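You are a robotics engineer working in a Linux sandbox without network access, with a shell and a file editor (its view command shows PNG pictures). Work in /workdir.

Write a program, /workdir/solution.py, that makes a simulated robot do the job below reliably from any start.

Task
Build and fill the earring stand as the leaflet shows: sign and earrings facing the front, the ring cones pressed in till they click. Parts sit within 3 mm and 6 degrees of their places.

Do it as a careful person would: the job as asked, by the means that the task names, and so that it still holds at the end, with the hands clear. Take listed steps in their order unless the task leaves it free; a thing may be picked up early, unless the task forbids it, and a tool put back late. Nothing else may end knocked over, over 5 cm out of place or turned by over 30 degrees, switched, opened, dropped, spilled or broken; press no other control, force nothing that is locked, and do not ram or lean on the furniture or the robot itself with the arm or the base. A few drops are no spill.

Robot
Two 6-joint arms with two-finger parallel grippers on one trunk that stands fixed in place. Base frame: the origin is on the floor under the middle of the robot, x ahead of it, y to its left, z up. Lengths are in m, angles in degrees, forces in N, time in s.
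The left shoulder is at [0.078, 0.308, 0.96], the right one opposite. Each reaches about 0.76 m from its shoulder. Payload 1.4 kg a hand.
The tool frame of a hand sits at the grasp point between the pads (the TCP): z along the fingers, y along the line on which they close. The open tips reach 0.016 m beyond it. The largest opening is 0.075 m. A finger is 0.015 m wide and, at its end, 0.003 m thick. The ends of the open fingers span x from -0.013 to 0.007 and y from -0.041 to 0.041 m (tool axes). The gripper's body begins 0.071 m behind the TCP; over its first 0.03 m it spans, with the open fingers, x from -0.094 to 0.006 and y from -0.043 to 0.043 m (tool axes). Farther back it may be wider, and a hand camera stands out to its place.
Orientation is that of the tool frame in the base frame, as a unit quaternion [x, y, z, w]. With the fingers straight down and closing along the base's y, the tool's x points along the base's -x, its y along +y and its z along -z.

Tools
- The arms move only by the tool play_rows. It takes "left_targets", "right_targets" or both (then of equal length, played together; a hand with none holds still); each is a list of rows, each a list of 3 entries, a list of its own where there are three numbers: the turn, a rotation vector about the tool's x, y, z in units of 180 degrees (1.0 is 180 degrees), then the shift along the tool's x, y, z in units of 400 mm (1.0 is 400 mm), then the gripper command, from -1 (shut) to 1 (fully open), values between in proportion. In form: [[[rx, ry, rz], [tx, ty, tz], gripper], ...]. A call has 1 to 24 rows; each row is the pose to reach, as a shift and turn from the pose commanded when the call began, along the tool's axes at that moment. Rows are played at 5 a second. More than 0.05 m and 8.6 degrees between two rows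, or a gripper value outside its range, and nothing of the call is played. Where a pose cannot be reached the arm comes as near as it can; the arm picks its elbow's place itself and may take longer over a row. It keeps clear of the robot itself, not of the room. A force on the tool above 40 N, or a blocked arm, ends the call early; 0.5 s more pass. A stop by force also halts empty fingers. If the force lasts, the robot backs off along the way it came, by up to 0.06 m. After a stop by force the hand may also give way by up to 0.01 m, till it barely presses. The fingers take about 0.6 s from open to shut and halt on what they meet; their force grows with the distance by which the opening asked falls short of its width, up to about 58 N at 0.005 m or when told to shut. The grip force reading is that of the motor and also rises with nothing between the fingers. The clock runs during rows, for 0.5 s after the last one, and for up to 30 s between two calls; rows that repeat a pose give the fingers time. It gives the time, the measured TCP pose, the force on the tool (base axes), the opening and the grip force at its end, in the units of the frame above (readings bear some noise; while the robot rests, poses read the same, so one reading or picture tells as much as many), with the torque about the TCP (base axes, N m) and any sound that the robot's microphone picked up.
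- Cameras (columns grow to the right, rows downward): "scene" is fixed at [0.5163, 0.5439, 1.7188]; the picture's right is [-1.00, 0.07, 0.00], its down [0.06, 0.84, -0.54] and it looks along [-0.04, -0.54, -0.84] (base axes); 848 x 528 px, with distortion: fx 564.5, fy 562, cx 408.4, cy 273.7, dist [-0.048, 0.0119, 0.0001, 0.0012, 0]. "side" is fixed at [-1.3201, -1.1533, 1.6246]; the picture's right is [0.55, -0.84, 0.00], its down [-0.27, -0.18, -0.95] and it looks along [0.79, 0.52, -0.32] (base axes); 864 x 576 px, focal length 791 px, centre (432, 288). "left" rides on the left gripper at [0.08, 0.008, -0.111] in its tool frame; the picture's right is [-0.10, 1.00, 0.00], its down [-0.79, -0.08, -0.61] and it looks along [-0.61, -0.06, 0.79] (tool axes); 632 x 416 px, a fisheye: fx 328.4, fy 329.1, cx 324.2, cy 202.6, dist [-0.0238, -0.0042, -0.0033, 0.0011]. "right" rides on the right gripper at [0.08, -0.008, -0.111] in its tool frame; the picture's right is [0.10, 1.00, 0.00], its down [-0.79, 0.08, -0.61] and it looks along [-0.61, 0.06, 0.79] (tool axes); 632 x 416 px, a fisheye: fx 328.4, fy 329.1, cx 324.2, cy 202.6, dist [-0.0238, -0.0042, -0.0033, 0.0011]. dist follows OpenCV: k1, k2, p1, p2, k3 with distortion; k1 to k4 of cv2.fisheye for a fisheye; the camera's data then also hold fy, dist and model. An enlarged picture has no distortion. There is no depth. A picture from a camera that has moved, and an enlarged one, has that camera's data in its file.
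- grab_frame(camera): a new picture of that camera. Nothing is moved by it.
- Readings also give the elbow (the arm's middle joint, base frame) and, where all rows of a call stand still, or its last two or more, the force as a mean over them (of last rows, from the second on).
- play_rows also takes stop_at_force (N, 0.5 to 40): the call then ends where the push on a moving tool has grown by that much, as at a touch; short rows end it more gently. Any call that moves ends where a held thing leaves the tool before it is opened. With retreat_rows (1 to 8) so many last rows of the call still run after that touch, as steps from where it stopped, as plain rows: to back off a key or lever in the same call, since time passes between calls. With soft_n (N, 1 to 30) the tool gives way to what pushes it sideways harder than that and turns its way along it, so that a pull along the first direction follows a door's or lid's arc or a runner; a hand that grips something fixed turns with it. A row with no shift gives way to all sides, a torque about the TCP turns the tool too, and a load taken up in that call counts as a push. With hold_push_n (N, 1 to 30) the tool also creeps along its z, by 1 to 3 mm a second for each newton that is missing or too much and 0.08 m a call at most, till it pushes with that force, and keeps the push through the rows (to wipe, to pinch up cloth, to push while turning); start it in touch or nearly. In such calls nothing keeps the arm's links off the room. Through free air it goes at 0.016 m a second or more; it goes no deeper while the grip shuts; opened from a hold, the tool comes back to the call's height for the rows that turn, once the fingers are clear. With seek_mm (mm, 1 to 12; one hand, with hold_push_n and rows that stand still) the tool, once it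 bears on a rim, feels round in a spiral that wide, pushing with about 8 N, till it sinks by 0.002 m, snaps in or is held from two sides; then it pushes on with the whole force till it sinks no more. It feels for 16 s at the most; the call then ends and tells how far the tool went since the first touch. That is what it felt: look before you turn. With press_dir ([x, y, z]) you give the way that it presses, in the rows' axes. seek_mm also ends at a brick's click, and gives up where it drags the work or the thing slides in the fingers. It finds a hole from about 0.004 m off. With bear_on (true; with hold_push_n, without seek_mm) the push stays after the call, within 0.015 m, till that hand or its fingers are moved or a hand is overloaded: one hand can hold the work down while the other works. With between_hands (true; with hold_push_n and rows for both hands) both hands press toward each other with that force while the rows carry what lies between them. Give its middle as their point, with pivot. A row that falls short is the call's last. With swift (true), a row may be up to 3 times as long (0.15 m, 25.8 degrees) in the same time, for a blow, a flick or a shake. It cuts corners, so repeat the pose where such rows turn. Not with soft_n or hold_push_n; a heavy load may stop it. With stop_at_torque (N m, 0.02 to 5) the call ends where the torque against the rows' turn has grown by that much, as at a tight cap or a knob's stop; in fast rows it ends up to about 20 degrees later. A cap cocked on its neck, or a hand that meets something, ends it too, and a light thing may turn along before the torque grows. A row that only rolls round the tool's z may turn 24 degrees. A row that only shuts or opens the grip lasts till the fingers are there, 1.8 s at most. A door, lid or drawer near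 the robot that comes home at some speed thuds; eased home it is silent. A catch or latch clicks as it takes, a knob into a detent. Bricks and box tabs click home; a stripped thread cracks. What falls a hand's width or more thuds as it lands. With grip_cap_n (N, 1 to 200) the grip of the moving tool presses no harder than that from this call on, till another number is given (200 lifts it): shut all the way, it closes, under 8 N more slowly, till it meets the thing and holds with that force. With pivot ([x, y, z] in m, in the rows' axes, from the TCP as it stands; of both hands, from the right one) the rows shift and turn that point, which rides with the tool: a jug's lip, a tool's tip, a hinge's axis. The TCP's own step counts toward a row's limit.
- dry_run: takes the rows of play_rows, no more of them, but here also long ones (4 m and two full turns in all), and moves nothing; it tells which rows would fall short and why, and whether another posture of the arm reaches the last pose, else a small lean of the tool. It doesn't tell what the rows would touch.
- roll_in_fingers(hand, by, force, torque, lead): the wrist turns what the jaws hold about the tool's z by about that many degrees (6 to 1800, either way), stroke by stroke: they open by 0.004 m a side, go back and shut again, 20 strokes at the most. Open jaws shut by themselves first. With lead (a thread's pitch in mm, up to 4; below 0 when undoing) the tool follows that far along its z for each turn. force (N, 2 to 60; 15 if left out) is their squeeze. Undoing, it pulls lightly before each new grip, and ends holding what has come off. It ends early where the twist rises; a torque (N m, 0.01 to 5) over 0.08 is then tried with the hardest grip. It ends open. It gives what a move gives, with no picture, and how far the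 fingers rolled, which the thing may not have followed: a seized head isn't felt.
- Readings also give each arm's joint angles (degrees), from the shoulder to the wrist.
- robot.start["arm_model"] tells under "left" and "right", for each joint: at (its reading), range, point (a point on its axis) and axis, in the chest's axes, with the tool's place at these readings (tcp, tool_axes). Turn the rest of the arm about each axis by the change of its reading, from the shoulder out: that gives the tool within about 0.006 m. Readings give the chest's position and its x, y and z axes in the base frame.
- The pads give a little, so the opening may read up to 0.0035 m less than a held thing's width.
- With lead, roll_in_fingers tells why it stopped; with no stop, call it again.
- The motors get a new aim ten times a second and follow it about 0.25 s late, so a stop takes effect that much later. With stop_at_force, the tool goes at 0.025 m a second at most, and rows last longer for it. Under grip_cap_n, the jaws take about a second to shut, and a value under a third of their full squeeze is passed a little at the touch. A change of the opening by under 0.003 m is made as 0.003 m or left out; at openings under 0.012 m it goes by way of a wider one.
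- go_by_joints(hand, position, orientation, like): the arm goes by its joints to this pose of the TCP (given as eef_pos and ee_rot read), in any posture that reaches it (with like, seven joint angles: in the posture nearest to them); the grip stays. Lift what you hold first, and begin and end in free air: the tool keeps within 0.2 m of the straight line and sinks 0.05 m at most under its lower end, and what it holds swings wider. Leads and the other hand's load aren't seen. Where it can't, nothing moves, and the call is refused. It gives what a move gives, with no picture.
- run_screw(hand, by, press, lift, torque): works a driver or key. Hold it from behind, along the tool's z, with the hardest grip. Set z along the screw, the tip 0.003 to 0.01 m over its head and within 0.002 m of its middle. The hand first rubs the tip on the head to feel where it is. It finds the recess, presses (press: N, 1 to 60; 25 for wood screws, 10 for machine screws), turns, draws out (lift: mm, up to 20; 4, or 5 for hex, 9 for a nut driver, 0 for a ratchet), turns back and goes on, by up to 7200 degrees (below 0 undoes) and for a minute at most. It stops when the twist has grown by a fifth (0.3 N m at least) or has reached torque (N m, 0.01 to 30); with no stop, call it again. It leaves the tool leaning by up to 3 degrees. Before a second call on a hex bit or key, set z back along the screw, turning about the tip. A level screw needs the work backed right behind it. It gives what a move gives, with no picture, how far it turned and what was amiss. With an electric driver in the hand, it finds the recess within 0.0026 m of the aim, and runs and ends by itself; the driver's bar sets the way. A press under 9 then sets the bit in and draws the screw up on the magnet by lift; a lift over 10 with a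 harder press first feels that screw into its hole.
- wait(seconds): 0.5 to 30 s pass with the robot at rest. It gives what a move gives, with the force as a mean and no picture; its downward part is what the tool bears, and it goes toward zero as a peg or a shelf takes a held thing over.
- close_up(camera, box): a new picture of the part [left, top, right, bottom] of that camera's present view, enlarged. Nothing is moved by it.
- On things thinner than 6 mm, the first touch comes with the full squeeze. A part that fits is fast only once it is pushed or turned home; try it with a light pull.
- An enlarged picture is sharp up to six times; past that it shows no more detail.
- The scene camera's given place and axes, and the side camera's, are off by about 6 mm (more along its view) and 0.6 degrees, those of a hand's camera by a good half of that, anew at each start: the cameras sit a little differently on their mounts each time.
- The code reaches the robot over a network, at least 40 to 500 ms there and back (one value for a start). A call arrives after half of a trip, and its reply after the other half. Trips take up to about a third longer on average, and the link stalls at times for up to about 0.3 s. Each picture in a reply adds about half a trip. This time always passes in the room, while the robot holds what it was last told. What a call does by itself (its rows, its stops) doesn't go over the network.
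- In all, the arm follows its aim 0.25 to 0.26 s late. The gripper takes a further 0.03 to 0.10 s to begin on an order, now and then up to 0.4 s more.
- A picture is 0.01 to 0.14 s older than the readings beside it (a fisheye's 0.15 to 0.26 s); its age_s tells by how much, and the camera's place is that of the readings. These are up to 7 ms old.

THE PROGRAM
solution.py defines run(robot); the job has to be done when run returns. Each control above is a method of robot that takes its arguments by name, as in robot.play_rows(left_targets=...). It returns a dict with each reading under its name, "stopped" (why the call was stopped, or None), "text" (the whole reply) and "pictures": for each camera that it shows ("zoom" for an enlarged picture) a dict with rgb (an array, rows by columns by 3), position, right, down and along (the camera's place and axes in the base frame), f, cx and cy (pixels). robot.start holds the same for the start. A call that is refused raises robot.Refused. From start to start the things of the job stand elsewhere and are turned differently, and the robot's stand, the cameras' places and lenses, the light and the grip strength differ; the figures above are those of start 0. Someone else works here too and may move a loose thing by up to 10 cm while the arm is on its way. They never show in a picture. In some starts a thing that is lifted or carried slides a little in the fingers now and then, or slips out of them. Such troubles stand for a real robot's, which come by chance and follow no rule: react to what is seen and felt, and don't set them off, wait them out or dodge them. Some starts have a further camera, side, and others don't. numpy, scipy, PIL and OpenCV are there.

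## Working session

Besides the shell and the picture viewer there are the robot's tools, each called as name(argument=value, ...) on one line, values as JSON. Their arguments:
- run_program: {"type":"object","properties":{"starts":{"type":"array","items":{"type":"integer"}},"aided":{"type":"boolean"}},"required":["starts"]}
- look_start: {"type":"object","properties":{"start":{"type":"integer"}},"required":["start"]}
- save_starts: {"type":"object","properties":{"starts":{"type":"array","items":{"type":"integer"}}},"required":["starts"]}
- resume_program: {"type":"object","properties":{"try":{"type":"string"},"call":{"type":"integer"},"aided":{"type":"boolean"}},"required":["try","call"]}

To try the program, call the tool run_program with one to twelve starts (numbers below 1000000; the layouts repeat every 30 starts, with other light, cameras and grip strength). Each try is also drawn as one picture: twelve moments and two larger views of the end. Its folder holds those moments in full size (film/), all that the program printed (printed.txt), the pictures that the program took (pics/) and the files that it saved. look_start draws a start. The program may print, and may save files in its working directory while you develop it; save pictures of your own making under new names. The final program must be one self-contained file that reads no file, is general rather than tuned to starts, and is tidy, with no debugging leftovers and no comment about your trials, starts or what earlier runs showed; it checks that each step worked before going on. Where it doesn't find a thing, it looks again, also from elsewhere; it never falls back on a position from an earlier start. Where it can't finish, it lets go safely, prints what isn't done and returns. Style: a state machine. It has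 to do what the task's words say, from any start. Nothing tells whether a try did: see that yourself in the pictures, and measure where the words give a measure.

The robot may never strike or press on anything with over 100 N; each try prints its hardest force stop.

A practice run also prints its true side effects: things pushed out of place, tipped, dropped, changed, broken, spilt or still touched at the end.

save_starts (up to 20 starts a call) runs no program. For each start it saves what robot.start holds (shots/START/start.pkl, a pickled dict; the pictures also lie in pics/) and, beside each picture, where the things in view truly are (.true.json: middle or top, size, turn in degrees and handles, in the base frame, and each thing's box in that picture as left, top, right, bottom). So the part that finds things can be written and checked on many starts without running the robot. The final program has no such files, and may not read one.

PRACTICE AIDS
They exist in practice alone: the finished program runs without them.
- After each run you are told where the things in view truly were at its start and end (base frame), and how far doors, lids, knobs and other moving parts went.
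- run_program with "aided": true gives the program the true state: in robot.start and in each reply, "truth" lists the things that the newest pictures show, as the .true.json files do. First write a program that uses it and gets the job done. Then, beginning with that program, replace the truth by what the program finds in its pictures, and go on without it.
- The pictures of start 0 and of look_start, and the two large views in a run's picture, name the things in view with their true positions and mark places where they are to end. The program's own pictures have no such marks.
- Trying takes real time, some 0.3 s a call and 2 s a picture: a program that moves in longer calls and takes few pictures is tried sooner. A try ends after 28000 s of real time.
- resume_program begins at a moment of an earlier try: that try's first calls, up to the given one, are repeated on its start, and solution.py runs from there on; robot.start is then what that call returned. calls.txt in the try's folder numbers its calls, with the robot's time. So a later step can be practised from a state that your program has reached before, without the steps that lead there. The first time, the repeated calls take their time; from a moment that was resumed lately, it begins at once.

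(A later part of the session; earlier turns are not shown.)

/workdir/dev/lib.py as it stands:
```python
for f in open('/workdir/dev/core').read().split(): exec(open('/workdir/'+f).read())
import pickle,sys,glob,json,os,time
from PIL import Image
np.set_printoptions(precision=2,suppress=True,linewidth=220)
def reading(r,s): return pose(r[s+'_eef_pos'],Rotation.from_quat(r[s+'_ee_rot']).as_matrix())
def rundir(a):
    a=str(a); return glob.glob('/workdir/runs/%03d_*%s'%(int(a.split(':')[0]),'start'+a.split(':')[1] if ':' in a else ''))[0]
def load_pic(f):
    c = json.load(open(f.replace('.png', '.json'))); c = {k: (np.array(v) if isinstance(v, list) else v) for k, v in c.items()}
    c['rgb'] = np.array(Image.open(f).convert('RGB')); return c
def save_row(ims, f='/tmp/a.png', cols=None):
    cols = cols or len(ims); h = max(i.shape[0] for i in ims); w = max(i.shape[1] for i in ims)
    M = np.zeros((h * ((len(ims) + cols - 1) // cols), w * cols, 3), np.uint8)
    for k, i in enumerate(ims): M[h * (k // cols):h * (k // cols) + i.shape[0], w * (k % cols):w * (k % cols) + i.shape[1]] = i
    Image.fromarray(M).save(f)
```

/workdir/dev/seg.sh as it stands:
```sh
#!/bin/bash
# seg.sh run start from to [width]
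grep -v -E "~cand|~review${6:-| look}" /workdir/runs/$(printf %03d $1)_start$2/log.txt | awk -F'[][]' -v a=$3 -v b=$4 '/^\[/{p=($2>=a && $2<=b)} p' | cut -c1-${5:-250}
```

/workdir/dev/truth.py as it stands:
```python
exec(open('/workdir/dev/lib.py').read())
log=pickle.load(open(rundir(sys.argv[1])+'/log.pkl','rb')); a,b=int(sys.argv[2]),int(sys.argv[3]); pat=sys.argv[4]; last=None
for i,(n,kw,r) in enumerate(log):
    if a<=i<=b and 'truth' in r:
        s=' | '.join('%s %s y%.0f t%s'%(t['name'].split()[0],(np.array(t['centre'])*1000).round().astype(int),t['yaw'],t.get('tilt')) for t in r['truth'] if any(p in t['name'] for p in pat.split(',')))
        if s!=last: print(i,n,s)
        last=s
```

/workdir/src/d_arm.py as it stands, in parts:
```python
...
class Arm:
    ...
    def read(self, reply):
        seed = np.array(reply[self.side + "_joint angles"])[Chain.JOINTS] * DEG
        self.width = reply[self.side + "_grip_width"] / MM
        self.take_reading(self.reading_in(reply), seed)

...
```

run_program(starts=[159,189,157,187,154,184,171,160,174,177,170,151], aided=true)

```text
start 159: the program ran to its end; ended at 1236 s after 652 calls; force stops 0; side effects: none; picture: runs/030_start159/film.png
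truly, at the start (base frame, m): stepped cheek middle [0.438, 0.14, 0.843], turned -90.0 degrees; stepped cheek middle [0.438, 0.195, 0.843], turned -90.0 degrees; slotted card rail middle [0.245, 0.25, 0.763], turned 105.0 degrees; slotted card rail middle [0.275, -0.05, 0.763], turned -90.0 degrees; slotted card rail middle [0.4, -0.482, 0.751], turned 8.0 degrees; earring sign middle [0.425, 0.305, 0.777], turned 0.0 degrees; red earring card middle [0.372, -0.389, 0.783], turned -90.0 degrees; blue earring card middle [0.372, -0.317, 0.783], turned -90.0 degrees; green earring card middle [0.372, -0.245, 0.783], turned -90.0 degrees; green earring card middle [0.427, -0.245, 0.783], turned -90.0 degrees; red earring card middle [0.427, -0.389, 0.783], turned -90.0 degrees; blue earring card middle [0.427, -0.317, 0.783], turned -90.0 degrees; blue earring card middle [0.482, -0.317, 0.783], turned -90.0 degrees; green earring card middle [0.482, -0.245, 0.783], turned -90.0 degrees; red earring card middle [0.482, -0.389, 0.783], turned -90.0 degrees; ring cone middle [0.405, 0.25, 0.787], turned -90.0 degrees
truly, at the end (base frame, m): stepped cheek middle [0.449, -0.148, 0.847], turned -90.0 degrees; stepped cheek middle [0.449, 0.049, 0.847], turned -90.0 degrees; slotted card rail middle [0.396, -0.05, 0.794], turned 90.0 degrees; slotted card rail middle [0.475, -0.05, 0.854], turned -90.0 degrees; slotted card rail middle [0.435, -0.05, 0.822], turned 90.0 degrees; earring sign middle [0.505, -0.049, 0.928], turned -90.0 degrees; red earring card middle [0.431, -0.05, 0.85], turned -90.0 degrees; blue earring card middle [0.372, -0.317, 0.783], turned -90.0 degrees; green earring card middle [0.372, -0.245, 0.783], turned -90.0 degrees; green earring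 card middle [0.427, -0.245, 0.783], turned -90.0 degrees; red earring card middle [0.427, -0.389, 0.783], turned -90.0 degrees; blue earring card middle [0.427, -0.317, 0.783], turned -90.0 degrees; blue earring card middle [0.482, -0.317, 0.783], turned -90.0 degrees; green earring card middle [0.482, -0.245, 0.783], turned -90.0 degrees; red earring card middle [0.482, -0.389, 0.783], turned -90.0 degrees; ring cone middle [0.405, 0.25, 0.787], turned -90.0 degrees
fetch: the right arm fell short: stopped in row 4 (right hand): the held thing left the tool; the commanded pose is now the measured one
fit_in: the card has slid in the fingers
fit_in: the right hand does not get to its place
fetch: the rail has moved
fetch: the rail has moved
fetch: the rail has moved
fetch: the rail has moved
Not done: top rail, red card of the top row, green card of the top row, blue card of the top row, blue card of the middle row, green card of the middle row, green card of the bottom row, blue card of the bottom row, red card of the bottom row, right ring cone, left ring cone.

start 189: the program ran to its end; ended at 881 s after 503 calls; force stops 0; side effects: none; picture: runs/030_start189/film.png
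truly, at the start (base frame, m): stepped cheek middle [0.438, 0.14, 0.843], turned -90.0 degrees; stepped cheek middle [0.438, 0.195, 0.843], turned -90.0 degrees; slotted card rail middle [0.245, 0.25, 0.763], turned 105.0 degrees; slotted card rail middle [0.275, -0.05, 0.763], turned -90.0 degrees; slotted card rail middle [0.4, -0.482, 0.751], turned 8.0 degrees; earring sign middle [0.425, 0.305, 0.777], turned 0.0 degrees; red earring card middle [0.372, -0.389, 0.783], turned -90.0 degrees; blue earring card middle [0.372, -0.317, 0.783], turned -90.0 degrees; green earring card middle [0.372, -0.245, 0.783], turned -90.0 degrees; green earring card middle [0.427, -0.245, 0.783], turned -90.0 degrees; red earring card middle [0.427, -0.389, 0.783], turned -90.0 degrees; blue earring card middle [0.427, -0.317, 0.783], turned -90.0 degrees; blue earring card middle [0.482, -0.317, 0.783], turned -90.0 degrees; green earring card middle [0.482, -0.245, 0.783], turned -90.0 degrees; red earring card middle [0.482, -0.389, 0.783], turned -90.0 degrees; ring cone middle [0.405, 0.25, 0.787], turned -90.0 degrees
truly, at the end (base frame, m): stepped cheek middle [0.449, -0.148, 0.847], turned -90.0 degrees; stepped cheek middle [0.448, 0.049, 0.847], turned -90.0 degrees; slotted card rail middle [0.434, -0.05, 0.822], turned 90.0 degrees; slotted card rail middle [0.472, -0.049, 0.85], turned -90.0 degrees; slotted card rail middle [0.395, -0.049, 0.794], turned 90.0 degrees; earring sign middle [0.504, -0.049, 0.928], turned -90.0 degrees; red earring card middle [0.441, -0.116, 0.8], turned -90.0 degrees; blue earring card middle [0.372, -0.317, 0.783], turned -90.0 degrees; green earring card middle [0.372, -0.245, 0.783], turned -90.0 degrees; green earring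 card middle [0.427, -0.245, 0.783], turned -90.0 degrees; red earring card middle [0.427, -0.389, 0.783], turned -90.0 degrees; blue earring card middle [0.427, -0.317, 0.783], turned -90.0 degrees; blue earring card middle [0.482, -0.317, 0.783], turned -90.0 degrees; green earring card middle [0.482, -0.245, 0.783], turned -90.0 degrees; red earring card middle [0.482, -0.389, 0.783], turned -90.0 degrees; ring cone middle [0.405, 0.25, 0.787], turned -90.0 degrees
fit_in: the red card of the top row does not sit well
fetch: the card has moved
fetch: the card has moved
fetch: the card has moved
fetch: the card has moved
fetch: the card has moved
Not done: red card of the top row, green card of the top row, blue card of the top row, blue card of the middle row, red card of the middle row, green card of the middle row, green card of the bottom row, blue card of the bottom row, red card of the bottom row, right ring cone, left ring cone.

start 157: the program ran to its end; ended at 2284 s after 1041 calls; force stops 0; side effects: none; picture: runs/030_start157/film.png
truly, at the start (base frame, m): stepped cheek middle [0.538, 0.09, 0.843], turned -90.0 degrees; stepped cheek middle [0.538, 0.145, 0.843], turned -90.0 degrees; slotted card rail middle [0.542, 0.294, 0.763], turned 1.0 degrees; slotted card rail middle [0.375, -0.1, 0.763], turned -90.0 degrees; slotted card rail middle [0.414, -0.424, 0.763], turned 78.0 degrees; earring sign middle [0.525, 0.255, 0.777], turned 0.0 degrees; red earring card middle [0.472, -0.439, 0.783], turned -90.0 degrees; blue earring card middle [0.472, -0.367, 0.783], turned -90.0 degrees; green earring card middle [0.472, -0.295, 0.783], turned -90.0 degrees; green earring card middle [0.527, -0.295, 0.783], turned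 -90.0 degrees; red earring card middle [0.527, -0.439, 0.783], turned -90.0 degrees; blue earring card middle [0.527, -0.367, 0.783], turned -90.0 degrees; blue earring card middle [0.582, -0.367, 0.783], turned -90.0 degrees; green earring card middle [0.582, -0.295, 0.783], turned -90.0 degrees; red earring card middle [0.582, -0.439, 0.783], turned -90.0 degrees; ring cone middle [0.505, 0.2, 0.787], turned -90.0 degrees
truly, at the end (base frame, m): stepped cheek middle [0.442, -0.165, 0.847], turned -89.0 degrees; stepped cheek middle [0.438, 0.031, 0.847], turned -89.0 degrees; slotted card rail middle [0.387, -0.068, 0.794], turned -89.0 degrees; slotted card rail middle [0.463, -0.066, 0.854], turned -89.0 degrees; slotted card rail middle [0.425, -0.067, 0.822], turned -89.0 degrees; earring sign middle [0.495, -0.066, 0.928], turned -89.0 degrees; red earring card middle [0.425, -0.128, 0.835], turned -89.0 degrees; blue earring card middle [0.435, -0.005, 0.864], turned -89.0 degrees; green earring card middle [0.424, -0.068, 0.835], turned -89.0 degrees; green earring card middle [0.528, -0.295, 0.783], turned -90.0 degrees; red earring card middle [0.528, -0.439, 0.783], turned -90.0 degrees; blue earring card middle [0.528, -0.367, 0.783], turned -90.0 degrees; blue earring card middle [0.583, -0.367, 0.783], turned -90.0 degrees; green earring card middle [0.583, -0.295, 0.783], turned -90.0 degrees; red earring card middle [0.583, -0.439, 0.783], turned -90.0 degrees; ring cone middle [0.506, 0.2, 0.787], turned -90.0 degrees
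fit_in: the blue card of the top row does not sit well
fetch: the fingers did not close on the card
survey: a rail is not found
survey: a rail is not found
survey: a rail is not found
survey: a rail is not found
Not done: top rail, red card of the top row, green card of the top row, blue card of the top row, blue card of the middle row, red card of the middle row, green card of the middle row, green card of the bottom row, blue card of the bottom row, red card of the bottom row, right ring cone, left ring cone.

start 187: the program ran to its end; ended at 3243 s after 1915 calls; force stops 0; side effects: none; picture: runs/030_start187/film.png
truly, at the start (base frame, m): stepped cheek middle [0.538, 0.09, 0.843], turned -90.0 degrees; stepped cheek middle [0.538, 0.145, 0.843], turned -90.0 degrees; slotted card rail middle [0.542, 0.294, 0.763], turned 1.0 degrees; slotted card rail middle [0.375, -0.1, 0.763], turned -90.0 degrees; slotted card rail middle [0.414, -0.424, 0.763], turned 78.0 degrees; earring sign middle [0.525, 0.255, 0.777], turned 0.0 degrees; red earring card middle [0.472, -0.439, 0.783], turned -90.0 degrees; blue earring card middle [0.472, -0.367, 0.783], turned -90.0 degrees; green earring card middle [0.472, -0.295, 0.783], turned -90.0 degrees; green earring card middle [0.527, -0.295, 0.783], turned -90.0 degrees; red earring card middle [0.527, -0.439, 0.783], turned -90.0 degrees; blue earring card middle [0.527, -0.367, 0.783], turned -90.0 degrees; blue earring card middle [0.582, -0.367, 0.783], turned -90.0 degrees; green earring card middle [0.582, -0.295, 0.783], turned -90.0 degrees; red earring card middle [0.582, -0.439, 0.783], turned -90.0 degrees; ring cone middle [0.505, 0.2, 0.787], turned -90.0 degrees
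truly, at the end (base frame, m): stepped cheek middle [0.44, -0.167, 0.847], turned -89.0 degrees; stepped cheek middle [0.437, 0.029, 0.847], turned -88.0 degrees; slotted card rail middle [0.391, -0.07, 0.797], turned -86.0 degrees; slotted card rail middle [0.465, -0.068, 0.853], turned 89.0 degrees; slotted card rail middle [0.427, -0.069, 0.827], turned -87.0 degrees; earring sign middle [0.494, -0.067, 0.928], turned -89.0 degrees; red earring card middle [0.46, -0.131, 0.879], turned -91.0 degrees; blue earring card middle [0.462, -0.008, 0.883], turned -91.0 degrees; green earring card middle [0.461, -0.07, 0.881], turned -91.0 degrees; green earring card middle [0.433, -0.006, 0.852], turned -87.0 degrees; red earring card middle [0.436, -0.067, 0.854], turned -87.0 degrees; blue earring card middle [0.439, -0.129, 0.856], turned -87.0 degrees; blue earring card middle [0.387, -0.07, 0.825], turned -86.0 degrees; green earring card middle [0.391, -0.131, 0.827], turned -86.0 degrees; red earring card middle [0.383, -0.008, 0.823], turned -86.0 degrees; ring cone middle [0.346, -0.156, 0.792], turned -88.0 degrees
fit_in: the card has slid in the fingers
fit_in: the card has slid in the fingers
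plan: no grip serves for the top rail
survey: a rail is not found
survey: a card is not found
survey: a card is not found
survey: a card is not found
survey: a card is not found
Not done: top rail, middle rail, red card of the top row, green card of the top row, blue card of the top row, blue card of the middle row, red card of the middle row, green card of the middle row.

start 154: the program ran to its end; ended at 1455 s after 823 calls; force stops 0; side effects: none; picture: runs/030_start154/film.png
truly, at the start (base frame, m): stepped cheek middle [0.438, 0.14, 0.843], turned -90.0 degrees; stepped cheek middle [0.438, 0.195, 0.843], turned -90.0 degrees; slotted card rail middle [0.225, 0.243, 0.763], turned 74.0 degrees; slotted card rail middle [0.275, -0.05, 0.763], turned -90.0 degrees; slotted card rail middle [0.279, -0.337, 0.763], turned 85.0 degrees; earring sign middle [0.425, 0.305, 0.777], turned 0.0 degrees; red earring card middle [0.372, -0.389, 0.783], turned -90.0 degrees; blue earring card middle [0.372, -0.317, 0.783], turned -90.0 degrees; green earring card middle [0.372, -0.245, 0.783], turned -90.0 degrees; green earring card middle [0.427, -0.245, 0.783], turned -90.0 degrees; red earring card middle [0.427, -0.389, 0.783], turned -90.0 degrees; blue earring card middle [0.427, -0.317, 0.783], turned -90.0 degrees; blue earring card middle [0.482, -0.317, 0.783], turned -90.0 degrees; green earring card middle [0.482, -0.245, 0.783], turned -90.0 degrees; red earring card middle [0.482, -0.389, 0.783], turned -90.0 degrees; ring cone middle [0.405, 0.25, 0.787], turned -90.0 degrees
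truly, at the end (base frame, m): stepped cheek middle [0.449, -0.148, 0.847], turned -90.0 degrees; stepped cheek middle [0.449, 0.048, 0.847], turned -90.0 degrees; slotted card rail middle [0.396, -0.05, 0.794], turned 90.0 degrees; slotted card rail middle [0.475, -0.05, 0.854], turned -90.0 degrees; slotted card rail middle [0.434, -0.05, 0.822], turned -90.0 degrees; earring sign middle [0.505, -0.05, 0.928], turned -90.0 degrees; red earring card middle [0.448, -0.112, 0.86], turned -90.0 degrees; blue earring card middle [0.258, -0.407, 0.755], turned -89.0 degrees; green earring card middle [0.448, -0.05, 0.86], turned -90.0 degrees; green earring card middle [0.427, -0.245, 0.783], turned -90.0 degrees; red earring card middle [0.427, -0.389, 0.783], turned -90.0 degrees; blue earring card middle [0.427, -0.317, 0.783], turned -90.0 degrees; blue earring card middle [0.482, -0.317, 0.783], turned -90.0 degrees; green earring card middle [0.482, -0.245, 0.783], turned -90.0 degrees; red earring card middle [0.482, -0.389, 0.783], turned -90.0 degrees; ring cone middle [0.405, 0.25, 0.787], turned -90.0 degrees
fit_in: a pose is out of the right arm's reach
survey: a card is not found
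survey: a card is not found
survey: a card is not found
survey: a card is not found
survey: a card is not found
Not done: top rail, red card of the top row, green card of the top row, blue card of the top row, blue card of the middle row, red card of the middle row, green card of the middle row, green card of the bottom row, blue card of the bottom row, red card of the bottom row, right ring cone, left ring cone.

start 184: the program ran to its end; ended at 3332 s after 1755 calls; force stops 0; side effects: none; picture: runs/030_start184/film.png
truly, at the start (base frame, m): stepped cheek middle [0.438, 0.14, 0.843], turned -90.0 degrees; stepped cheek middle [0.438, 0.195, 0.843], turned -90.0 degrees; slotted card rail middle [0.225, 0.243, 0.763], turned 74.0 degrees; slotted card rail middle [0.275, -0.05, 0.763], turned -90.0 degrees; slotted card rail middle [0.279, -0.337, 0.763], turned 85.0 degrees; earring sign middle [0.425, 0.305, 0.777], turned 0.0 degrees; red earring card middle [0.372, -0.389, 0.783], turned -90.0 degrees; blue earring card middle [0.372, -0.317, 0.783], turned -90.0 degrees; green earring card middle [0.372, -0.245, 0.783], turned -90.0 degrees; green earring card middle [0.427, -0.245, 0.783], turned -90.0 degrees; red earring card middle [0.427, -0.389, 0.783], turned -90.0 degrees; blue earring card middle [0.427, -0.317, 0.783], turned -90.0 degrees; blue earring card middle [0.482, -0.317, 0.783], turned -90.0 degrees; green earring card middle [0.482, -0.245, 0.783], turned -90.0 degrees; red earring card middle [0.482, -0.389, 0.783], turned -90.0 degrees; ring cone middle [0.405, 0.25, 0.787], turned -90.0 degrees
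truly, at the end (base frame, m): stepped cheek middle [0.451, -0.148, 0.847], turned -90.0 degrees; stepped cheek middle [0.451, 0.048, 0.847], turned -90.0 degrees; slotted card rail middle [0.28, 0.253, 0.763], turned 90.0 degrees; slotted card rail middle [0.478, -0.05, 0.853], turned -92.0 degrees; slotted card rail middle [0.431, -0.05, 0.826], turned -90.0 degrees; earring sign middle [0.507, -0.05, 0.928], turned -90.0 degrees; red earring card middle [0.472, -0.113, 0.879], turned -92.0 degrees; blue earring card middle [0.479, 0.011, 0.883], turned -92.0 degrees; green earring card middle [0.474, -0.052, 0.881], turned -92.0 degrees; green earring card middle [0.449, 0.012, 0.847], turned -90.0 degrees; red earring card middle [0.449, -0.051, 0.847], turned -90.0 degrees; blue earring card middle [0.449, -0.113, 0.848], turned -90.0 degrees; blue earring card middle [0.277, 0.253, 0.791], turned -90.0 degrees; green earring card middle [0.276, 0.192, 0.791], turned -90.0 degrees; red earring card middle [0.277, 0.314, 0.796], turned -90.0 degrees; ring cone middle [0.358, -0.135, 0.792], turned -89.0 degrees
fit_in: the left hand does not get to its place
fit_in: the left hand does not get to its place
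hand_over: the rail sits badly in the hand
hand_over: the rail sits badly in the hand
hand_over: the rail sits badly in the hand
hand_over: the rail sits badly in the hand
Not done: middle rail, bottom rail, blue card of the middle row, red card of the middle row, green card of the middle row, green card of the bottom row, blue card of the bottom row, red card of the bottom row.

start 171: the program ran to its end; ended at 1480 s after 774 calls; force stops 0; side effects: none; picture: runs/030_start171/film.png
truly, at the start (base frame, m): stepped cheek middle [0.538, 0.19, 0.843], turned -90.0 degrees; stepped cheek middle [0.538, 0.245, 0.843], turned -90.0 degrees; slotted card rail middle [0.37, 0.265, 0.763], turned -90.0 degrees; slotted card rail middle [0.375, 0.0, 0.763], turned -90.0 degrees; slotted card rail middle [0.405, -0.426, 0.748], turned -175.0 degrees; earring sign middle [0.525, 0.355, 0.777], turned 0.0 degrees; red earring card middle [0.472, -0.339, 0.783], turned -90.0 degrees; blue earring card middle [0.472, -0.267, 0.783], turned -90.0 degrees; green earring card middle [0.472, -0.195, 0.783], turned -90.0 degrees; green earring card middle [0.527, -0.195, 0.783], turned -90.0 degrees; red earring card middle [0.527, -0.339, 0.783], turned -90.0 degrees; blue earring card middle [0.527, -0.267, 0.783], turned -90.0 degrees; blue earring card middle [0.582, -0.267, 0.783], turned -90.0 degrees; green earring card middle [0.582, -0.195, 0.783], turned -90.0 degrees; red earring card middle [0.582, -0.339, 0.783], turned -90.0 degrees; ring cone middle [0.505, 0.3, 0.787], turned -90.0 degrees
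truly, at the end (base frame, m): stepped cheek middle [0.441, -0.08, 0.847], turned -90.0 degrees; stepped cheek middle [0.439, 0.116, 0.847], turned -90.0 degrees; slotted card rail middle [0.425, 0.018, 0.822], turned 90.0 degrees; slotted card rail middle [0.465, 0.018, 0.854], turned -90.0 degrees; slotted card rail middle [0.387, 0.017, 0.794], turned -90.0 degrees; earring sign middle [0.496, 0.018, 0.928], turned -90.0 degrees; red earring card middle [0.439, -0.044, 0.861], turned -90.0 degrees; blue earring card middle [0.472, -0.267, 0.783], turned -90.0 degrees; green earring card middle [0.364, -0.36, 0.755], turned -90.0 degrees; green earring card middle [0.527, -0.195, 0.783], turned -90.0 degrees; red earring card middle [0.527, -0.339, 0.783], turned -90.0 degrees; blue earring card middle [0.527, -0.267, 0.783], turned -90.0 degrees; blue earring card middle [0.582, -0.267, 0.783], turned -90.0 degrees; green earring card middle [0.582, -0.195, 0.783], turned -90.0 degrees; red earring card middle [0.582, -0.339, 0.783], turned -90.0 degrees; ring cone middle [0.505, 0.3, 0.787], turned -90.0 degrees
fetch: the rail lies otherwise than it did
fit_in: the right hand does not get to its place
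survey: a card is not found
survey: a card is not found
survey: a card is not found
survey: a card is not found
survey: a card is not found
Not done: top rail, red card of the top row, green card of the top row, blue card of the top row, blue card of the middle row, red card of the middle row, green card of the middle row, green card of the bottom row, blue card of the bottom row, red card of the bottom row, right ring cone, left ring cone.

start 160: the program ran to its end; ended at 1639 s after 849 calls; force stops 0; side effects: none; picture: runs/030_start160/film.png
truly, at the start (base frame, m): stepped cheek middle [0.538, 0.29, 0.843], turned -90.0 degrees; stepped cheek middle [0.538, 0.345, 0.843], turned -90.0 degrees; slotted card rail middle [0.294, 0.352, 0.748], turned -90.0 degrees; slotted card rail middle [0.352, 0.066, 0.763], turned -90.0 degrees; slotted card rail middle [0.385, -0.165, 0.763], turned -90.0 degrees; earring sign middle [0.525, 0.455, 0.777], turned 0.0 degrees; red earring card middle [0.472, -0.239, 0.783], turned -90.0 degrees; blue earring card middle [0.472, -0.167, 0.783], turned -90.0 degrees; green earring card middle [0.472, -0.095, 0.783], turned -90.0 degrees; green earring card middle [0.527, -0.095, 0.783], turned -90.0 degrees; red earring card middle [0.527, -0.239, 0.783], turned -90.0 degrees; blue earring card middle [0.527, -0.167, 0.783], turned -90.0 degrees; blue earring card middle [0.582, -0.167, 0.783], turned -90.0 degrees; green earring card middle [0.582, -0.095, 0.783], turned -90.0 degrees; red earring card middle [0.582, -0.239, 0.783], turned -90.0 degrees; ring cone middle [0.505, 0.4, 0.787], turned -90.0 degrees
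truly, at the end (base frame, m): stepped cheek middle [0.441, -0.01, 0.847], turned -90.0 degrees; stepped cheek middle [0.441, 0.186, 0.847], turned -90.0 degrees; slotted card rail middle [0.388, 0.088, 0.794], turned 90.0 degrees; slotted card rail middle [0.466, 0.088, 0.853], turned -90.0 degrees; slotted card rail middle [0.426, 0.088, 0.822], turned -90.0 degrees; earring sign middle [0.497, 0.088, 0.928], turned -90.0 degrees; red earring card middle [0.425, 0.027, 0.835], turned -90.0 degrees; blue earring card middle [0.373, -0.261, 0.755], turned -90.0 degrees; green earring card middle [0.425, 0.088, 0.835], turned -90.0 degrees; green earring card middle [0.527, -0.095, 0.783], turned -90.0 degrees; red earring card middle [0.527, -0.239, 0.783], turned -90.0 degrees; blue earring card middle [0.527, -0.167, 0.783], turned -90.0 degrees; blue earring card middle [0.582, -0.167, 0.783], turned -90.0 degrees; green earring card middle [0.582, -0.095, 0.783], turned -90.0 degrees; red earring card middle [0.582, -0.239, 0.783], turned -90.0 degrees; ring cone middle [0.505, 0.4, 0.787], turned -90.0 degrees
fit_in: a pose is out of the right arm's reach
fit_in: the card has slid in the fingers
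hand_over: the card sits badly in the hand
survey: a card is not found
survey: a card is not found
survey: a card is not found
Not done: top rail, red card of the top row, green card of the top row, blue card of the top row, blue card of the middle row, red card of the middle row, green card of the middle row, green card of the bottom row, blue card of the bottom row, red card of the bottom row, right ring cone, left ring cone.

start 174: the program ran to its end; ended at 3657 s after 1778 calls; force stops 0; side effects: none; picture: runs/030_start174/film.png
truly, at the start (base frame, m): stepped cheek middle [0.438, 0.14, 0.843], turned -90.0 degrees; stepped cheek middle [0.438, 0.195, 0.843], turned -90.0 degrees; slotted card rail middle [0.27, 0.215, 0.763], turned -90.0 degrees; slotted card rail middle [0.275, -0.05, 0.763], turned -90.0 degrees; slotted card rail middle [0.422, -0.482, 0.751], turned 7.0 degrees; earring sign middle [0.425, 0.305, 0.777], turned 0.0 degrees; red earring card middle [0.372, -0.389, 0.783], turned -90.0 degrees; blue earring card middle [0.372, -0.317, 0.783], turned -90.0 degrees; green earring card middle [0.372, -0.245, 0.783], turned -90.0 degrees; green earring card middle [0.427, -0.245, 0.783], turned -90.0 degrees; red earring card middle [0.427, -0.389, 0.783], turned -90.0 degrees; blue earring card middle [0.427, -0.317, 0.783], turned -90.0 degrees; blue earring card middle [0.482, -0.317, 0.783], turned -90.0 degrees; green earring card middle [0.482, -0.245, 0.783], turned -90.0 degrees; red earring card middle [0.482, -0.389, 0.783], turned -90.0 degrees; ring cone middle [0.405, 0.25, 0.787], turned -90.0 degrees
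truly, at the end (base frame, m): stepped cheek middle [0.451, -0.147, 0.847], turned -90.0 degrees; stepped cheek middle [0.451, 0.049, 0.847], turned -90.0 degrees; slotted card rail middle [0.441, -0.049, 0.825], turned -87.0 degrees; slotted card rail middle [0.477, -0.049, 0.853], turned -92.0 degrees; slotted card rail middle [0.248, -0.33, 0.763], turned 89.0 degrees; earring sign middle [0.507, -0.049, 0.928], turned -90.0 degrees; red earring card middle [0.472, -0.112, 0.879], turned -92.0 degrees; blue earring card middle [0.476, 0.012, 0.883], turned -92.0 degrees; green earring card middle [0.474, -0.05, 0.881], turned -92.0 degrees; green earring card middle [0.434, 0.014, 0.851], turned -87.0 degrees; red earring card middle [0.437, -0.048, 0.853], turned -87.0 degrees; blue earring card middle [0.441, -0.109, 0.855], turned -87.0 degrees; blue earring card middle [0.244, -0.329, 0.791], turned -91.0 degrees; green earring card middle [0.243, -0.392, 0.791], turned -91.0 degrees; red earring card middle [0.244, -0.268, 0.791], turned -91.0 degrees; ring cone middle [0.357, -0.134, 0.792], turned -90.0 degrees
hand_over: the rail sits badly in the hand
hand_over: the rail sits badly in the hand
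hand_over: the rail sits badly in the hand
hand_over: the rail sits badly in the hand
hand_over: the rail sits badly in the hand
hand_over: the rail sits badly in the hand
Not done: middle rail, bottom rail, blue card of the middle row, red card of the middle row, green card of the middle row, green card of the bottom row, blue card of the bottom row, red card of the bottom row.

start 177: the program ran to its end; ended at 930 s after 433 calls; force stops 0; side effects: none; picture: runs/030_start177/film.png
truly, at the start (base frame, m): stepped cheek middle [0.488, 0.14, 0.843], turned -90.0 degrees; stepped cheek middle [0.488, 0.195, 0.843], turned -90.0 degrees; slotted card rail middle [0.32, 0.215, 0.763], turned -90.0 degrees; slotted card rail middle [0.312, -0.066, 0.763], turned 106.0 degrees; slotted card rail middle [0.394, -0.464, 0.751], turned -178.0 degrees; earring sign middle [0.475, 0.305, 0.777], turned 0.0 degrees; red earring card middle [0.422, -0.389, 0.783], turned -90.0 degrees; blue earring card middle [0.422, -0.317, 0.783], turned -90.0 degrees; green earring card middle [0.422, -0.245, 0.783], turned -90.0 degrees; green earring card middle [0.477, -0.245, 0.783], turned -90.0 degrees; red earring card middle [0.477, -0.389, 0.783], turned -90.0 degrees; blue earring card middle [0.477, -0.317, 0.783], turned -90.0 degrees; blue earring card middle [0.532, -0.317, 0.783], turned -90.0 degrees; green earring card middle [0.532, -0.245, 0.783], turned -90.0 degrees; red earring card middle [0.532, -0.389, 0.783], turned -90.0 degrees; ring cone middle [0.455, 0.25, 0.787], turned -90.0 degrees
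truly, at the end (base frame, m): stepped cheek middle [0.437, -0.116, 0.847], turned -89.0 degrees; stepped cheek middle [0.435, 0.08, 0.847], turned -89.0 degrees; slotted card rail middle [0.421, -0.018, 0.822], turned -89.0 degrees; slotted card rail middle [0.459, -0.018, 0.85], turned 91.0 degrees; slotted card rail middle [0.387, -0.19, 0.763], turned -179.0 degrees; earring sign middle [0.475, 0.305, 0.777], turned 0.0 degrees; red earring card middle [0.422, -0.389, 0.783], turned -90.0 degrees; blue earring card middle [0.422, -0.317, 0.783], turned -90.0 degrees; green earring card middle [0.422, -0.245, 0.783], turned -90.0 degrees; green earring card middle [0.477, -0.245, 0.783], turned -90.0 degrees; red earring card middle [0.477, -0.389, 0.783], turned -90.0 degrees; blue earring card middle [0.477, -0.317, 0.783], turned -90.0 degrees; blue earring card middle [0.532, -0.317, 0.783], turned -90.0 degrees; green earring card middle [0.532, -0.245, 0.783], turned -90.0 degrees; red earring card middle [0.532, -0.389, 0.783], turned -90.0 degrees; ring cone middle [0.455, 0.25, 0.787], turned -90.0 degrees
plan: no grip serves for the bottom rail
plan: no grip serves for the bottom rail
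plan: no grip serves for the bottom rail
plan: no grip serves for the bottom rail
hand_over: the rail sits badly in the hand
hand_over: the rail sits badly in the hand
Not done: bottom rail, sign, red card of the top row, green card of the top row, blue card of the top row, blue card of the middle row, red card of the middle row, green card of the middle row, green card of the bottom row, blue card of the bottom row, red card of the bottom row, right ring cone, left ring cone.

start 170: the program ran to its end; ended at 1930 s after 870 calls; force stops 0; side effects: none; picture: runs/030_start170/film.png
truly, at the start (base frame, m): stepped cheek middle [0.538, 0.09, 0.843], turned -90.0 degrees; stepped cheek middle [0.538, 0.145, 0.843], turned -90.0 degrees; slotted card rail middle [0.37, 0.165, 0.763], turned -90.0 degrees; slotted card rail middle [0.354, -0.15, 0.763], turned -118.0 degrees; slotted card rail middle [0.43, -0.502, 0.763], turned 98.0 degrees; earring sign middle [0.525, 0.255, 0.777], turned 0.0 degrees; red earring card middle [0.472, -0.439, 0.783], turned -90.0 degrees; blue earring card middle [0.472, -0.367, 0.783], turned -90.0 degrees; green earring card middle [0.472, -0.295, 0.783], turned -90.0 degrees; green earring card middle [0.527, -0.295, 0.783], turned -90.0 degrees; red earring card middle [0.527, -0.439, 0.783], turned -90.0 degrees; blue earring card middle [0.527, -0.367, 0.783], turned -90.0 degrees; blue earring card middle [0.582, -0.367, 0.783], turned -90.0 degrees; green earring card middle [0.582, -0.295, 0.783], turned -90.0 degrees; red earring card middle [0.582, -0.439, 0.783], turned -90.0 degrees; ring cone middle [0.505, 0.2, 0.787], turned -90.0 degrees
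truly, at the end (base frame, m): stepped cheek middle [0.44, -0.165, 0.847], turned -90.0 degrees; stepped cheek middle [0.439, 0.031, 0.847], turned -90.0 degrees; slotted card rail middle [0.462, -0.067, 0.854], turned -90.0 degrees; slotted card rail middle [0.425, -0.067, 0.822], turned 90.0 degrees; slotted card rail middle [0.386, -0.067, 0.794], turned -90.0 degrees; earring sign middle [0.496, -0.067, 0.928], turned -90.0 degrees; red earring card middle [0.437, -0.129, 0.865], turned -90.0 degrees; blue earring card middle [0.472, -0.367, 0.783], turned -90.0 degrees; green earring card middle [0.315, -0.456, 0.753], turned -90.0 degrees; green earring card middle [0.527, -0.295, 0.783], turned -90.0 degrees; red earring card middle [0.527, -0.439, 0.783], turned -90.0 degrees; blue earring card middle [0.527, -0.367, 0.783], turned -90.0 degrees; blue earring card middle [0.582, -0.367, 0.783], turned -90.0 degrees; green earring card middle [0.582, -0.295, 0.783], turned -90.0 degrees; red earring card middle [0.582, -0.439, 0.783], turned -90.0 degrees; ring cone middle [0.505, 0.2, 0.787], turned -90.0 degrees
fit_in: the right arm fell short: out of reach
survey: a rail is not found
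survey: a rail is not found
survey: a rail is not found
survey: a card is not found
survey: a card is not found
Not done: top rail, red card of the top row, green card of the top row, blue card of the top row, blue card of the middle row, red card of the middle row, green card of the middle row, green card of the bottom row, blue card of the bottom row, red card of the bottom row, right ring cone, left ring cone.

start 151: the program ran to its end; ended at 1474 s after 888 calls; force stops 0; side effects: none; picture: runs/030_start151/film.png
truly, at the start (base frame, m): stepped cheek middle [0.538, 0.19, 0.843], turned -90.0 degrees; stepped cheek middle [0.538, 0.245, 0.843], turned -90.0 degrees; slotted card rail middle [0.328, 0.007, 0.763], turned -90.0 degrees; slotted card rail middle [0.375, 0.0, 0.763], turned -90.0 degrees; slotted card rail middle [0.385, -0.265, 0.763], turned -90.0 degrees; earring sign middle [0.525, 0.355, 0.777], turned 0.0 degrees; red earring card middle [0.472, -0.339, 0.783], turned -90.0 degrees; blue earring card middle [0.472, -0.267, 0.783], turned -90.0 degrees; green earring card middle [0.472, -0.195, 0.783], turned -90.0 degrees; green earring card middle [0.527, -0.195, 0.783], turned -90.0 degrees; red earring card middle [0.527, -0.339, 0.783], turned -90.0 degrees; blue earring card middle [0.527, -0.267, 0.783], turned -90.0 degrees; blue earring card middle [0.582, -0.267, 0.783], turned -90.0 degrees; green earring card middle [0.582, -0.195, 0.783], turned -90.0 degrees; red earring card middle [0.582, -0.339, 0.783], turned -90.0 degrees; ring cone middle [0.505, 0.3, 0.787], turned -90.0 degrees
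truly, at the end (base frame, m): stepped cheek middle [0.452, -0.076, 0.847], turned -90.0 degrees; stepped cheek middle [0.451, 0.12, 0.847], turned -90.0 degrees; slotted card rail middle [0.398, 0.021, 0.794], turned -90.0 degrees; slotted card rail middle [0.475, 0.022, 0.856], turned -90.0 degrees; slotted card rail middle [0.437, 0.022, 0.824], turned -90.0 degrees; earring sign middle [0.507, 0.022, 0.928], turned -90.0 degrees; red earring card middle [0.443, -0.03, 0.837], turned -88.0 degrees; blue earring card middle [0.369, -0.36, 0.755], turned -90.0 degrees; green earring card middle [0.44, 0.022, 0.837], turned -90.0 degrees; green earring card middle [0.527, -0.195, 0.783], turned -90.0 degrees; red earring card middle [0.527, -0.339, 0.783], turned -90.0 degrees; blue earring card middle [0.527, -0.267, 0.783], turned -90.0 degrees; blue earring card middle [0.582, -0.267, 0.783], turned -90.0 degrees; green earring card middle [0.582, -0.195, 0.783], turned -90.0 degrees; red earring card middle [0.582, -0.339, 0.783], turned -90.0 degrees; ring cone middle [0.505, 0.3, 0.787], turned -90.0 degrees
fit_in: a pose is out of the right arm's reach
fit_in: the card has slid in the fingers
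fit_in: the card has slid in the fingers
hand_over: the card sits badly in the hand
survey: a card is not found
survey: a card is not found
Not done: top rail, middle rail, red card of the top row, green card of the top row, blue card of the top row, blue card of the middle row, red card of the middle row, green card of the middle row, green card of the bottom row, blue card of the bottom row, red card of the bottom row, right ring cone, left ring cone.
```

```bash
cd /workdir; cat > dev/t_var.py <<'EOF'
exec(open('/workdir/dev/lib.py').read())
import re
for d in sorted(glob.glob('/workdir/runs/%03d_start*'%int(sys.argv[1]))):
    log=pickle.load(open(d+'/log.pkl','rb')); txt=open(d+'/log.txt').read(); out=[]
    for m in re.finditer(r'\[(\d+)\] (VARIANT [^\n]*| +===== fit_in card)',txt):
        if '=====' in m.group(2): out.append('|'); continue
        tr=[r for n,k,r in log[:int(m.group(1))+1] if 'truth' in r][-1]['truth']
        t=max([t for t in tr if 'rail' in t['name']],key=lambda t:t['centre'][2]); w=m.group(2).split()
        out.append('%s%s%s'%(w[1],w[2][0].lower() if w[2]!='True' else '','' if (t.get('tilt') or 0)<2 else '(%d)'%t['tilt']))
    print(d[-3:],' '.join(out)[:200])
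EOF
python dev/t_var.py 30
```

```text
151 | A Bf(2) C(2) Df(2) E(2) | Bf(2) C(2) Df(2) E(2) A(6) | C(2) Af(112) Bf(112)
154 | A Bf(9) Cs(2) Df(4) E(2) | Bf(7) Cs(2) Df(5) Es(2) A(2) | C(2)
157 | A Bf(3) C(2) Df(2) E(2) | Bf(2) C(2) Df(2) E(2) Af(2) | C(2) D(16) E(24) A(37) Bs(34) |
159 | A Bf(14) Cf(31) D(28) Ef
160 | A Bf(2) C(2) Df(2) E(2) | Bf(2) C(2) Df(2) E(2) A(2) | C(2) Ef(31)
170 | A Bf(2) C(2) Df(2) E(3) | Bf(2) C(2) D(13) Ef(59)
171 | A Bf(2) C(2) Df(2) E(2) | B(2) C(2)
174 | A Bf(9) Cs(2) Df(2) E(2) | Bf(11) Cs(18) Df(5) Es As | C Df(3) E(2) A(2) Bf(2) | Df(2) E(2) A(2) Bf(2) C(2) | E(2) A(2) Bf(2) C(2) Df(2) | A(2) B(2) C(2) Df(2) E(2) | Bf(2) C(2) Df(2) E(2) A(2) | Cf
177 
184 | A Bf(2) C(2) Df(2) E(2) | Bf(10) Cs(17) Df(4) Es As | C Df(2) E(2) A(2) Bf(2) | Df(2) Es(2) A(2) Bf(2) Cs(2) | E(2) A(2) Bf(2) C(2) Df(2) | A(2) Bf(2) C(2) Df(2) E(2) | Bf(2) C(2) Df(2) E(2) A(2) | 
187 | A Bf(7) C(2) Df(2) E(2) | Bf(2) C(2) Df(2) E(2) A(2) | C(2) Df E A(2) Bf(2) | Df(2) E(2) A(2) Bf(2) Cf(2) | E(2) A(2) Bf(2) C(2) Df(2) | A(2) Bf(2) C(2) Df(2) | Bf(2) C(2) Df(2) E(2) A(2) | C(2) Df(
189 | Af B C(3) D(3) Ef | | | | |
```

```bash
cd /workdir; cat > dev/t_var2.py <<'EOF'
exec(open('/workdir/dev/lib.py').read())
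import re
V={}
for d in sorted(glob.glob('/workdir/runs/%03d_start*'%int(sys.argv[1]))):
    txt=open(d+'/log.txt').read()
    for m in re.finditer(r'\[(\d+)\] +(\[[^\n]*\n +pressed[^\n]*)\n\[\d+\] VARIANT (\w) (\w+) [^\n]*',txt):
        n=[np.array(x.split(),float) for x in re.findall(r'\[([^\]]*)\]',m.group(2))]
        V.setdefault(m.group(3),[]).append((d[-3:]+':'+m.group(1),n,m.group(4),'MISSED' in m.group(2)))
for k,v in sorted(V.items()):
    full=[n for _,n,ok,miss in v if len(n)>=6 and n[0][2]>6]
    print(k,len(v),'ok',sum(x[2]=='True' for x in v),'missed',sum(x[3] for x in v),'late',sum(n[3][2]>9.5 for n in full),'/',len(full), 'median',' '.join('%.1f/%.1f/%.1f'%tuple(x) for x in np.median([n[:4] for n in full],0)))
    for name,n,ok,miss in v[:int(sys.argv[2])]: print('    ',name,ok,' '.join('%.0f/%.0f/%.0f'%tuple(x) for x in n[:-2]),'|',n[-2],n[-1])
EOF
python dev/t_var2.py 30 5
```

```text
A 39 ok 36 missed 3 late 11 / 39 median -3.0/0.2/11.1 -2.2/-0.2/11.1 -0.5/-0.8/9.9 1.3/-1.1/7.3
     151:444 True -4/-1/11 -3/-1/11 -1/-2/11 1/-2/9 0/-1/0 0/-1/0 | [-0.2 -0.4  0.2] [0.1 0.1 0.6]
     151:646 True -3/-1/12 -2/-1/12 -0/-3/9 4/-2/8 5/1/6 4/2/5 | [ 0.5 -0.6  4.3] [ 0.9 -7.2  0.3]
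     151:750 False -4/-1/14 -3/-1/14 -3/-1/14 -2/-1/14 5/-1/13 | [ 5.4 -0.9 13. ] [0. 0. 0.]
     154:448 True -2/0/11 -2/-0/11 0/-2/9 1/-2/6 0/0/0 -0/1/0 | [-0.1 -0.4  0.2] [ 0.  -0.1  0.1]
     154:603 True -3/0/11 -3/0/11 1/-1/8 1/-1/7 -0/2/2 -0/1/1 | [-0.1 -0.6  0. ] [0.4 0.3 0.2]
B 42 ok 5 missed 0 late 42 / 42 median 4.4/0.5/11.2 3.8/1.1/11.1 3.0/1.8/11.1 1.9/2.1/11.0
     151:464 False 4/0/11 3/1/12 3/2/11 1/2/11 4/1/10 5/1/10 | [ 4.8  0.6 11.1] [ 0.5 -2.4 -0.5]
     151:562 False 5/-1/11 5/-1/12 3/1/11 2/2/12 2/0/11 3/1/11 | [ 4.2 -0.1 11.4] [ 0.5 -1.2  0.5]
     151:791 False 4/-1/15 4/-1/15 2/1/14 -0/0/13 -12/-7/-6 -10/-6/-6 | [-11.7  -5.6  -7. ] [-1.7  2.   1.2]
     154:468 False 5/0/11 4/1/11 4/1/11 2/2/11 4/1/10 8/2/10 | [ 5.8  0.7 11.4] [  0.3 -10.4  -1.7]
     154:554 False 5/0/11 4/1/11 3/2/11 2/1/11 3/1/10 4/1/10 | [ 5.2 -0.8 11.4] [ 0.7 -9.   0.4]
C 39 ok 36 missed 3 late 9 / 39 median -3.3/0.2/10.6 -2.4/-0.2/10.6 -1.4/-0.3/10.6 0.5/-1.2/6.9
     151:484 True -3/0/10 -2/-0/10 -1/0/11 1/-1/7 0/0/1 0/1/0 | [ 0.3 -0.1  0.1] [ 0.1 -0.3 -0.1]
     151:582 True -4/-1/11 -3/-1/11 -2/-1/11 1/-3/7 1/-1/0 0/-0/0 | [-0.1 -0.7  0.1] [ 0.3  0.3 -0.2]
     151:682 True -3/-1/8 -2/-1/6 -1/-0/5 -0/-0/4 -0/2/1 -1/1/0 | [-0.5 -0.2  0.5] [0.  0.4 0.7]
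     154:639 True -4/-1/11 -4/-1/11 -3/-1/11 1/-2/8 0/-0/0 -0/0/0 | [-0.8 -0.8  0.2] [0.  1.6 0.9]
     157:492 True -5/-1/6 -3/-2/5 -1/-1/3 -0/-1/1 1/-0/-0 1/-0/-1 | [ 0.8 -0.3  0. ] [ 0.1 -0.4  0.2]
D 41 ok 4 missed 0 late 37 / 39 median 4.1/0.7/10.8 3.7/1.4/10.7 2.9/1.9/10.7 1.6/2.3/10.6
     151:507 False 4/-0/11 4/0/11 3/2/11 2/2/11 3/0/10 5/1/10 | [ 4.8  0.5 11.2] [ 0.2 -2.2  0.2]
     151:602 False 5/-0/10 4/0/10 3/2/11 2/2/10 3/1/10 5/2/10 | [ 4.1  1.  11.2] [ 0.3 -1.6  0.7]
     154:488 False 5/1/10 5/2/11 4/2/10 2/2/10 5/2/9 6/2/10 | [ 6.4 -0.  11. ] [ 0.3 -4.2 -0.6]
     154:580 False 5/1/10 5/1/10 4/2/10 2/3/11 2/2/10 5/3/10 | [ 6.   1.  10.9] [ 0.9 -3.9  0. ]
     157:512 False 4/1/10 4/1/10 3/2/10 2/1/10 3/1/9 4/1/9 | [ 5.8  1.3 11.2] [ 0.1 -1.4  0.1]
E 37 ok 32 missed 4 late 6 / 37 median -3.2/0.3/10.8 -2.4/-0.2/10.9 -0.8/-0.6/9.2 0.7/-0.9/6.4
     151:527 True -4/-0/11 -2/-0/11 -0/-2/7 0/-1/6 0/2/1 0/2/0 | [0.1 0.1 0.2] [ 0.1 -0.3  0.5]
     151:626 True -5/-0/11 -3/-1/11 -1/-1/10 1/-1/10 -0/0/1 -0/-0/0 | [-0.6 -0.9  0.3] [-0.   1.5  0.2]
     154:513 True -2/0/11 -2/-0/8 -0/-1/6 1/-1/6 2/-0/0 1/0/0 | [ 0.5 -0.4  0.1] [ 0.2 -1.1  0.1]
     157:532 True -3/0/10 -2/-0/10 -0/-0/6 0/-1/6 5/1/3 5/2/2 | [ 2.1 -0.1  1.8] [ 0.7  2.7 -0. ]
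     157:636 True -3/0/11 -2/-1/10 -1/-1/6 1/-2/5 0/-0/-0 0/-0/-0 | [ 0.1 -0.1  0.1] [0.1 0.  0.3]
```

```bash
cd /workdir; grep -E "found|review time" runs/030_start*/log.txt | grep -v "found?" | awk -F: '{print substr($1,15,3), $2}' | awk '$2 ~ /\[[0-9][0-9]\]/' | awk '{printf "%s %s ", ($1!=p? "\n"$1:""), ($3=="review"? $5"s":$5); p=$1}'; echo; dev/seg.sh 30 177 30 900 200 | grep -v -E "hover|lifted|pressed|\] +\[|berth|sits" | head -70
```

```text
151 312.09  255.70  207.43  60s 
154 299.55  234.76  123.91  57s 
157 234.01  211.47  74.73  57s 
159 301.39  164.72  147.73  57s 
160 227.44  219.92  110.20  54s 
170 207.42  199.68  134.56  59s 
171 265.28  220.65  105.30  61s 
174 301.77  220.67  142.79  58s 
177 228.68  212.68  130.52  58s 
184 323.46  260.86  130.02  57s 
187 250.49  222.33  85.22  56s 
189 319.69  182.54  165.14  58s 
[33] review time 58
[314] review time 13
[326] review time 13
[353] review time 38
[380] review time 40
[424] review time 1
[433] END ['bottom rail', 'sign', 'red card of the top row', 'green card of the top row', 'blue card of the top row', 'blue card of the middle row', 'red card of the middle row', 'green card of the mi
```

```bash
cd /workdir; grep -v -E "hover|lifted|pressed|\] +\[|berth|sits|~review| look|found\?" runs/030_start177/log.txt | cut -c1-200 | head -50; python dev/truth.py 30:177 300 302 rail
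```

```text
[33] review time 58
[314] review time 13
[326] review time 13
[353] review time 38
[380] review time 40
[424] review time 1
[433] END ['bottom rail', 'sign', 'red card of the top row', 'green card of the top row', 'blue card of the top row', 'blue card of the middle row', 'red card of the middle row', 'green card of the mi
300 grab_frame slotted [421 -18 822] y-89 t0 | slotted [459 -18 850] y91 t0 | slotted [ 394 -464  751] y-178 t0
```

```bash
cd /workdir; cat > dev/story.sh <<'EOF'
#!/bin/bash
# story.sh run start from to [width]: the main events only
dev/seg.sh $1 $2 $3 $4 ${5:-170} | grep -E "=====|TROUBLE|~found |nearby|FAILED|MISSED|~hand|~side|grip [0-9]|base \[|END" | sed -E 's/ +/ /g; s/\[ /[/g; s/\[0. 0. 0.\]//g'
EOF
chmod +x dev/story.sh; dev/story.sh 30 177 0 900
```

```text
[33] ~found rail 228.68 [318. -71. 761.] [0. -1. 16.] 
[33] ~found rail 212.68 [324. 210. 761.] [0. -0. 0.] 
[33] ~found rail 130.52 [402. -469. 749.] [1. -1. 92.] 
[33] ===== park rail right [0. 0.34 -0.94] [354.2 -304.7 751.5] [0. 0. 21.]
[38] ~nearby 118 rail 106.60 [317. -70. 761.] [0. -1. 16.] 
[46] grip 15.4 [-1.6 0.8 0.2] [0.5 0.2 0.2]
[62] ===== park rail left [0. -0.34 -0.94] [380. 370.4 739.5] [0. 0. 21.]
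[66] ~nearby 119 rail 119.90 [324. 210. 761.] [-0. -0. 0.] 
[74] grip 15.4 [-1.8 0.7 -0.4] [-0.2 0.2 -0.2]
[93] ===== draw_base base right [0.42 0. -0.91] [420.3 -21.3 770.5] [-10. -113.2 8. ]
[97] ~nearby 84 base 82.17 [482. -54. 761.] [-0. 0. 0.] 
[105] grip 23.1 [-1. -0.7 -0. ] [0.1 0. 0.3]
[117] base [0.7 -1.5 0. ] [0. 0. 0.4]
[117] ===== fit_in cheek left [0.77 0. -0.64] [373.3 -121.4 770.5] [64. 0. 36.]
[126] grip 5.5 [-0.9 -0.2 -0.3] [-0.3 0.1 -0.5]
[163] ===== fit_in cheek left [0.67 0. -0.74] [369.4 74.9 770.5] [64. 0. 36.]
[175] grip 5.5 [-0.5 -0. -0.3] [-0.2 -0. -0.5]
[209] ===== fit_in rail right [0. 0.5 -0.87] [464.4 -22. 837.4] [0. 0. 21.]
[214] ~nearby 116 rail 115.60 [355. -304. 762.] [-0. -0. 0.] 
[219] grip 15.2 [-1.4 -0.6 -0. ] [0.1 0.2 0. ]
[256] ===== fit_in rail left [0. -0.34 -0.94] [426.3 -23.2 809.7] [0. 0. 21.]
[261] ~nearby 107 rail 23.75 [381. 369. 751.] [1. -0. 90.] 
[269] grip 15.4 [-0.6 -0.2 0.1] [0.1 -0. 0.1]
[301] TROUBLE no grip serves for the bottom rail  
[314] ~found rail 68.41 [402. -468. 749.] [2. -2. 92.] 
[314] TROUBLE no grip serves for the bottom rail  
[326] ~found rail 67.74 [402. -468. 749.] [2. -2. 92.] 
[326] TROUBLE no grip serves for the bottom rail  
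[353] ~found rail 160.08 [402. -469. 749.] [2. -2. 92.] 
[353] TROUBLE no grip serves for the bottom rail  
[380] ~found rail 169.26 [402. -469. 749.] [1. -1. 92.] 
[380] ===== plan rail right [0. -0.5 -0.87] [380. 0. 939.] [0. 40. 21.]
[384] ~nearby 89 rail 91.55 [403. -468. 749.] [1. -1. 92.] 
[392] grip 15.0 [-0.8 3.6 7. ] [1.2 -0.1 -0.6]
[397] TROUBLE the rail sits badly in the hand  
[425] TROUBLE the rail sits badly in the hand  
[433] END ['bottom rail', 'sign', 'red card of the top row', 'green card of the top row', 'blue card of the top row', 'blue card of the middle row', 'red card of the midd
```

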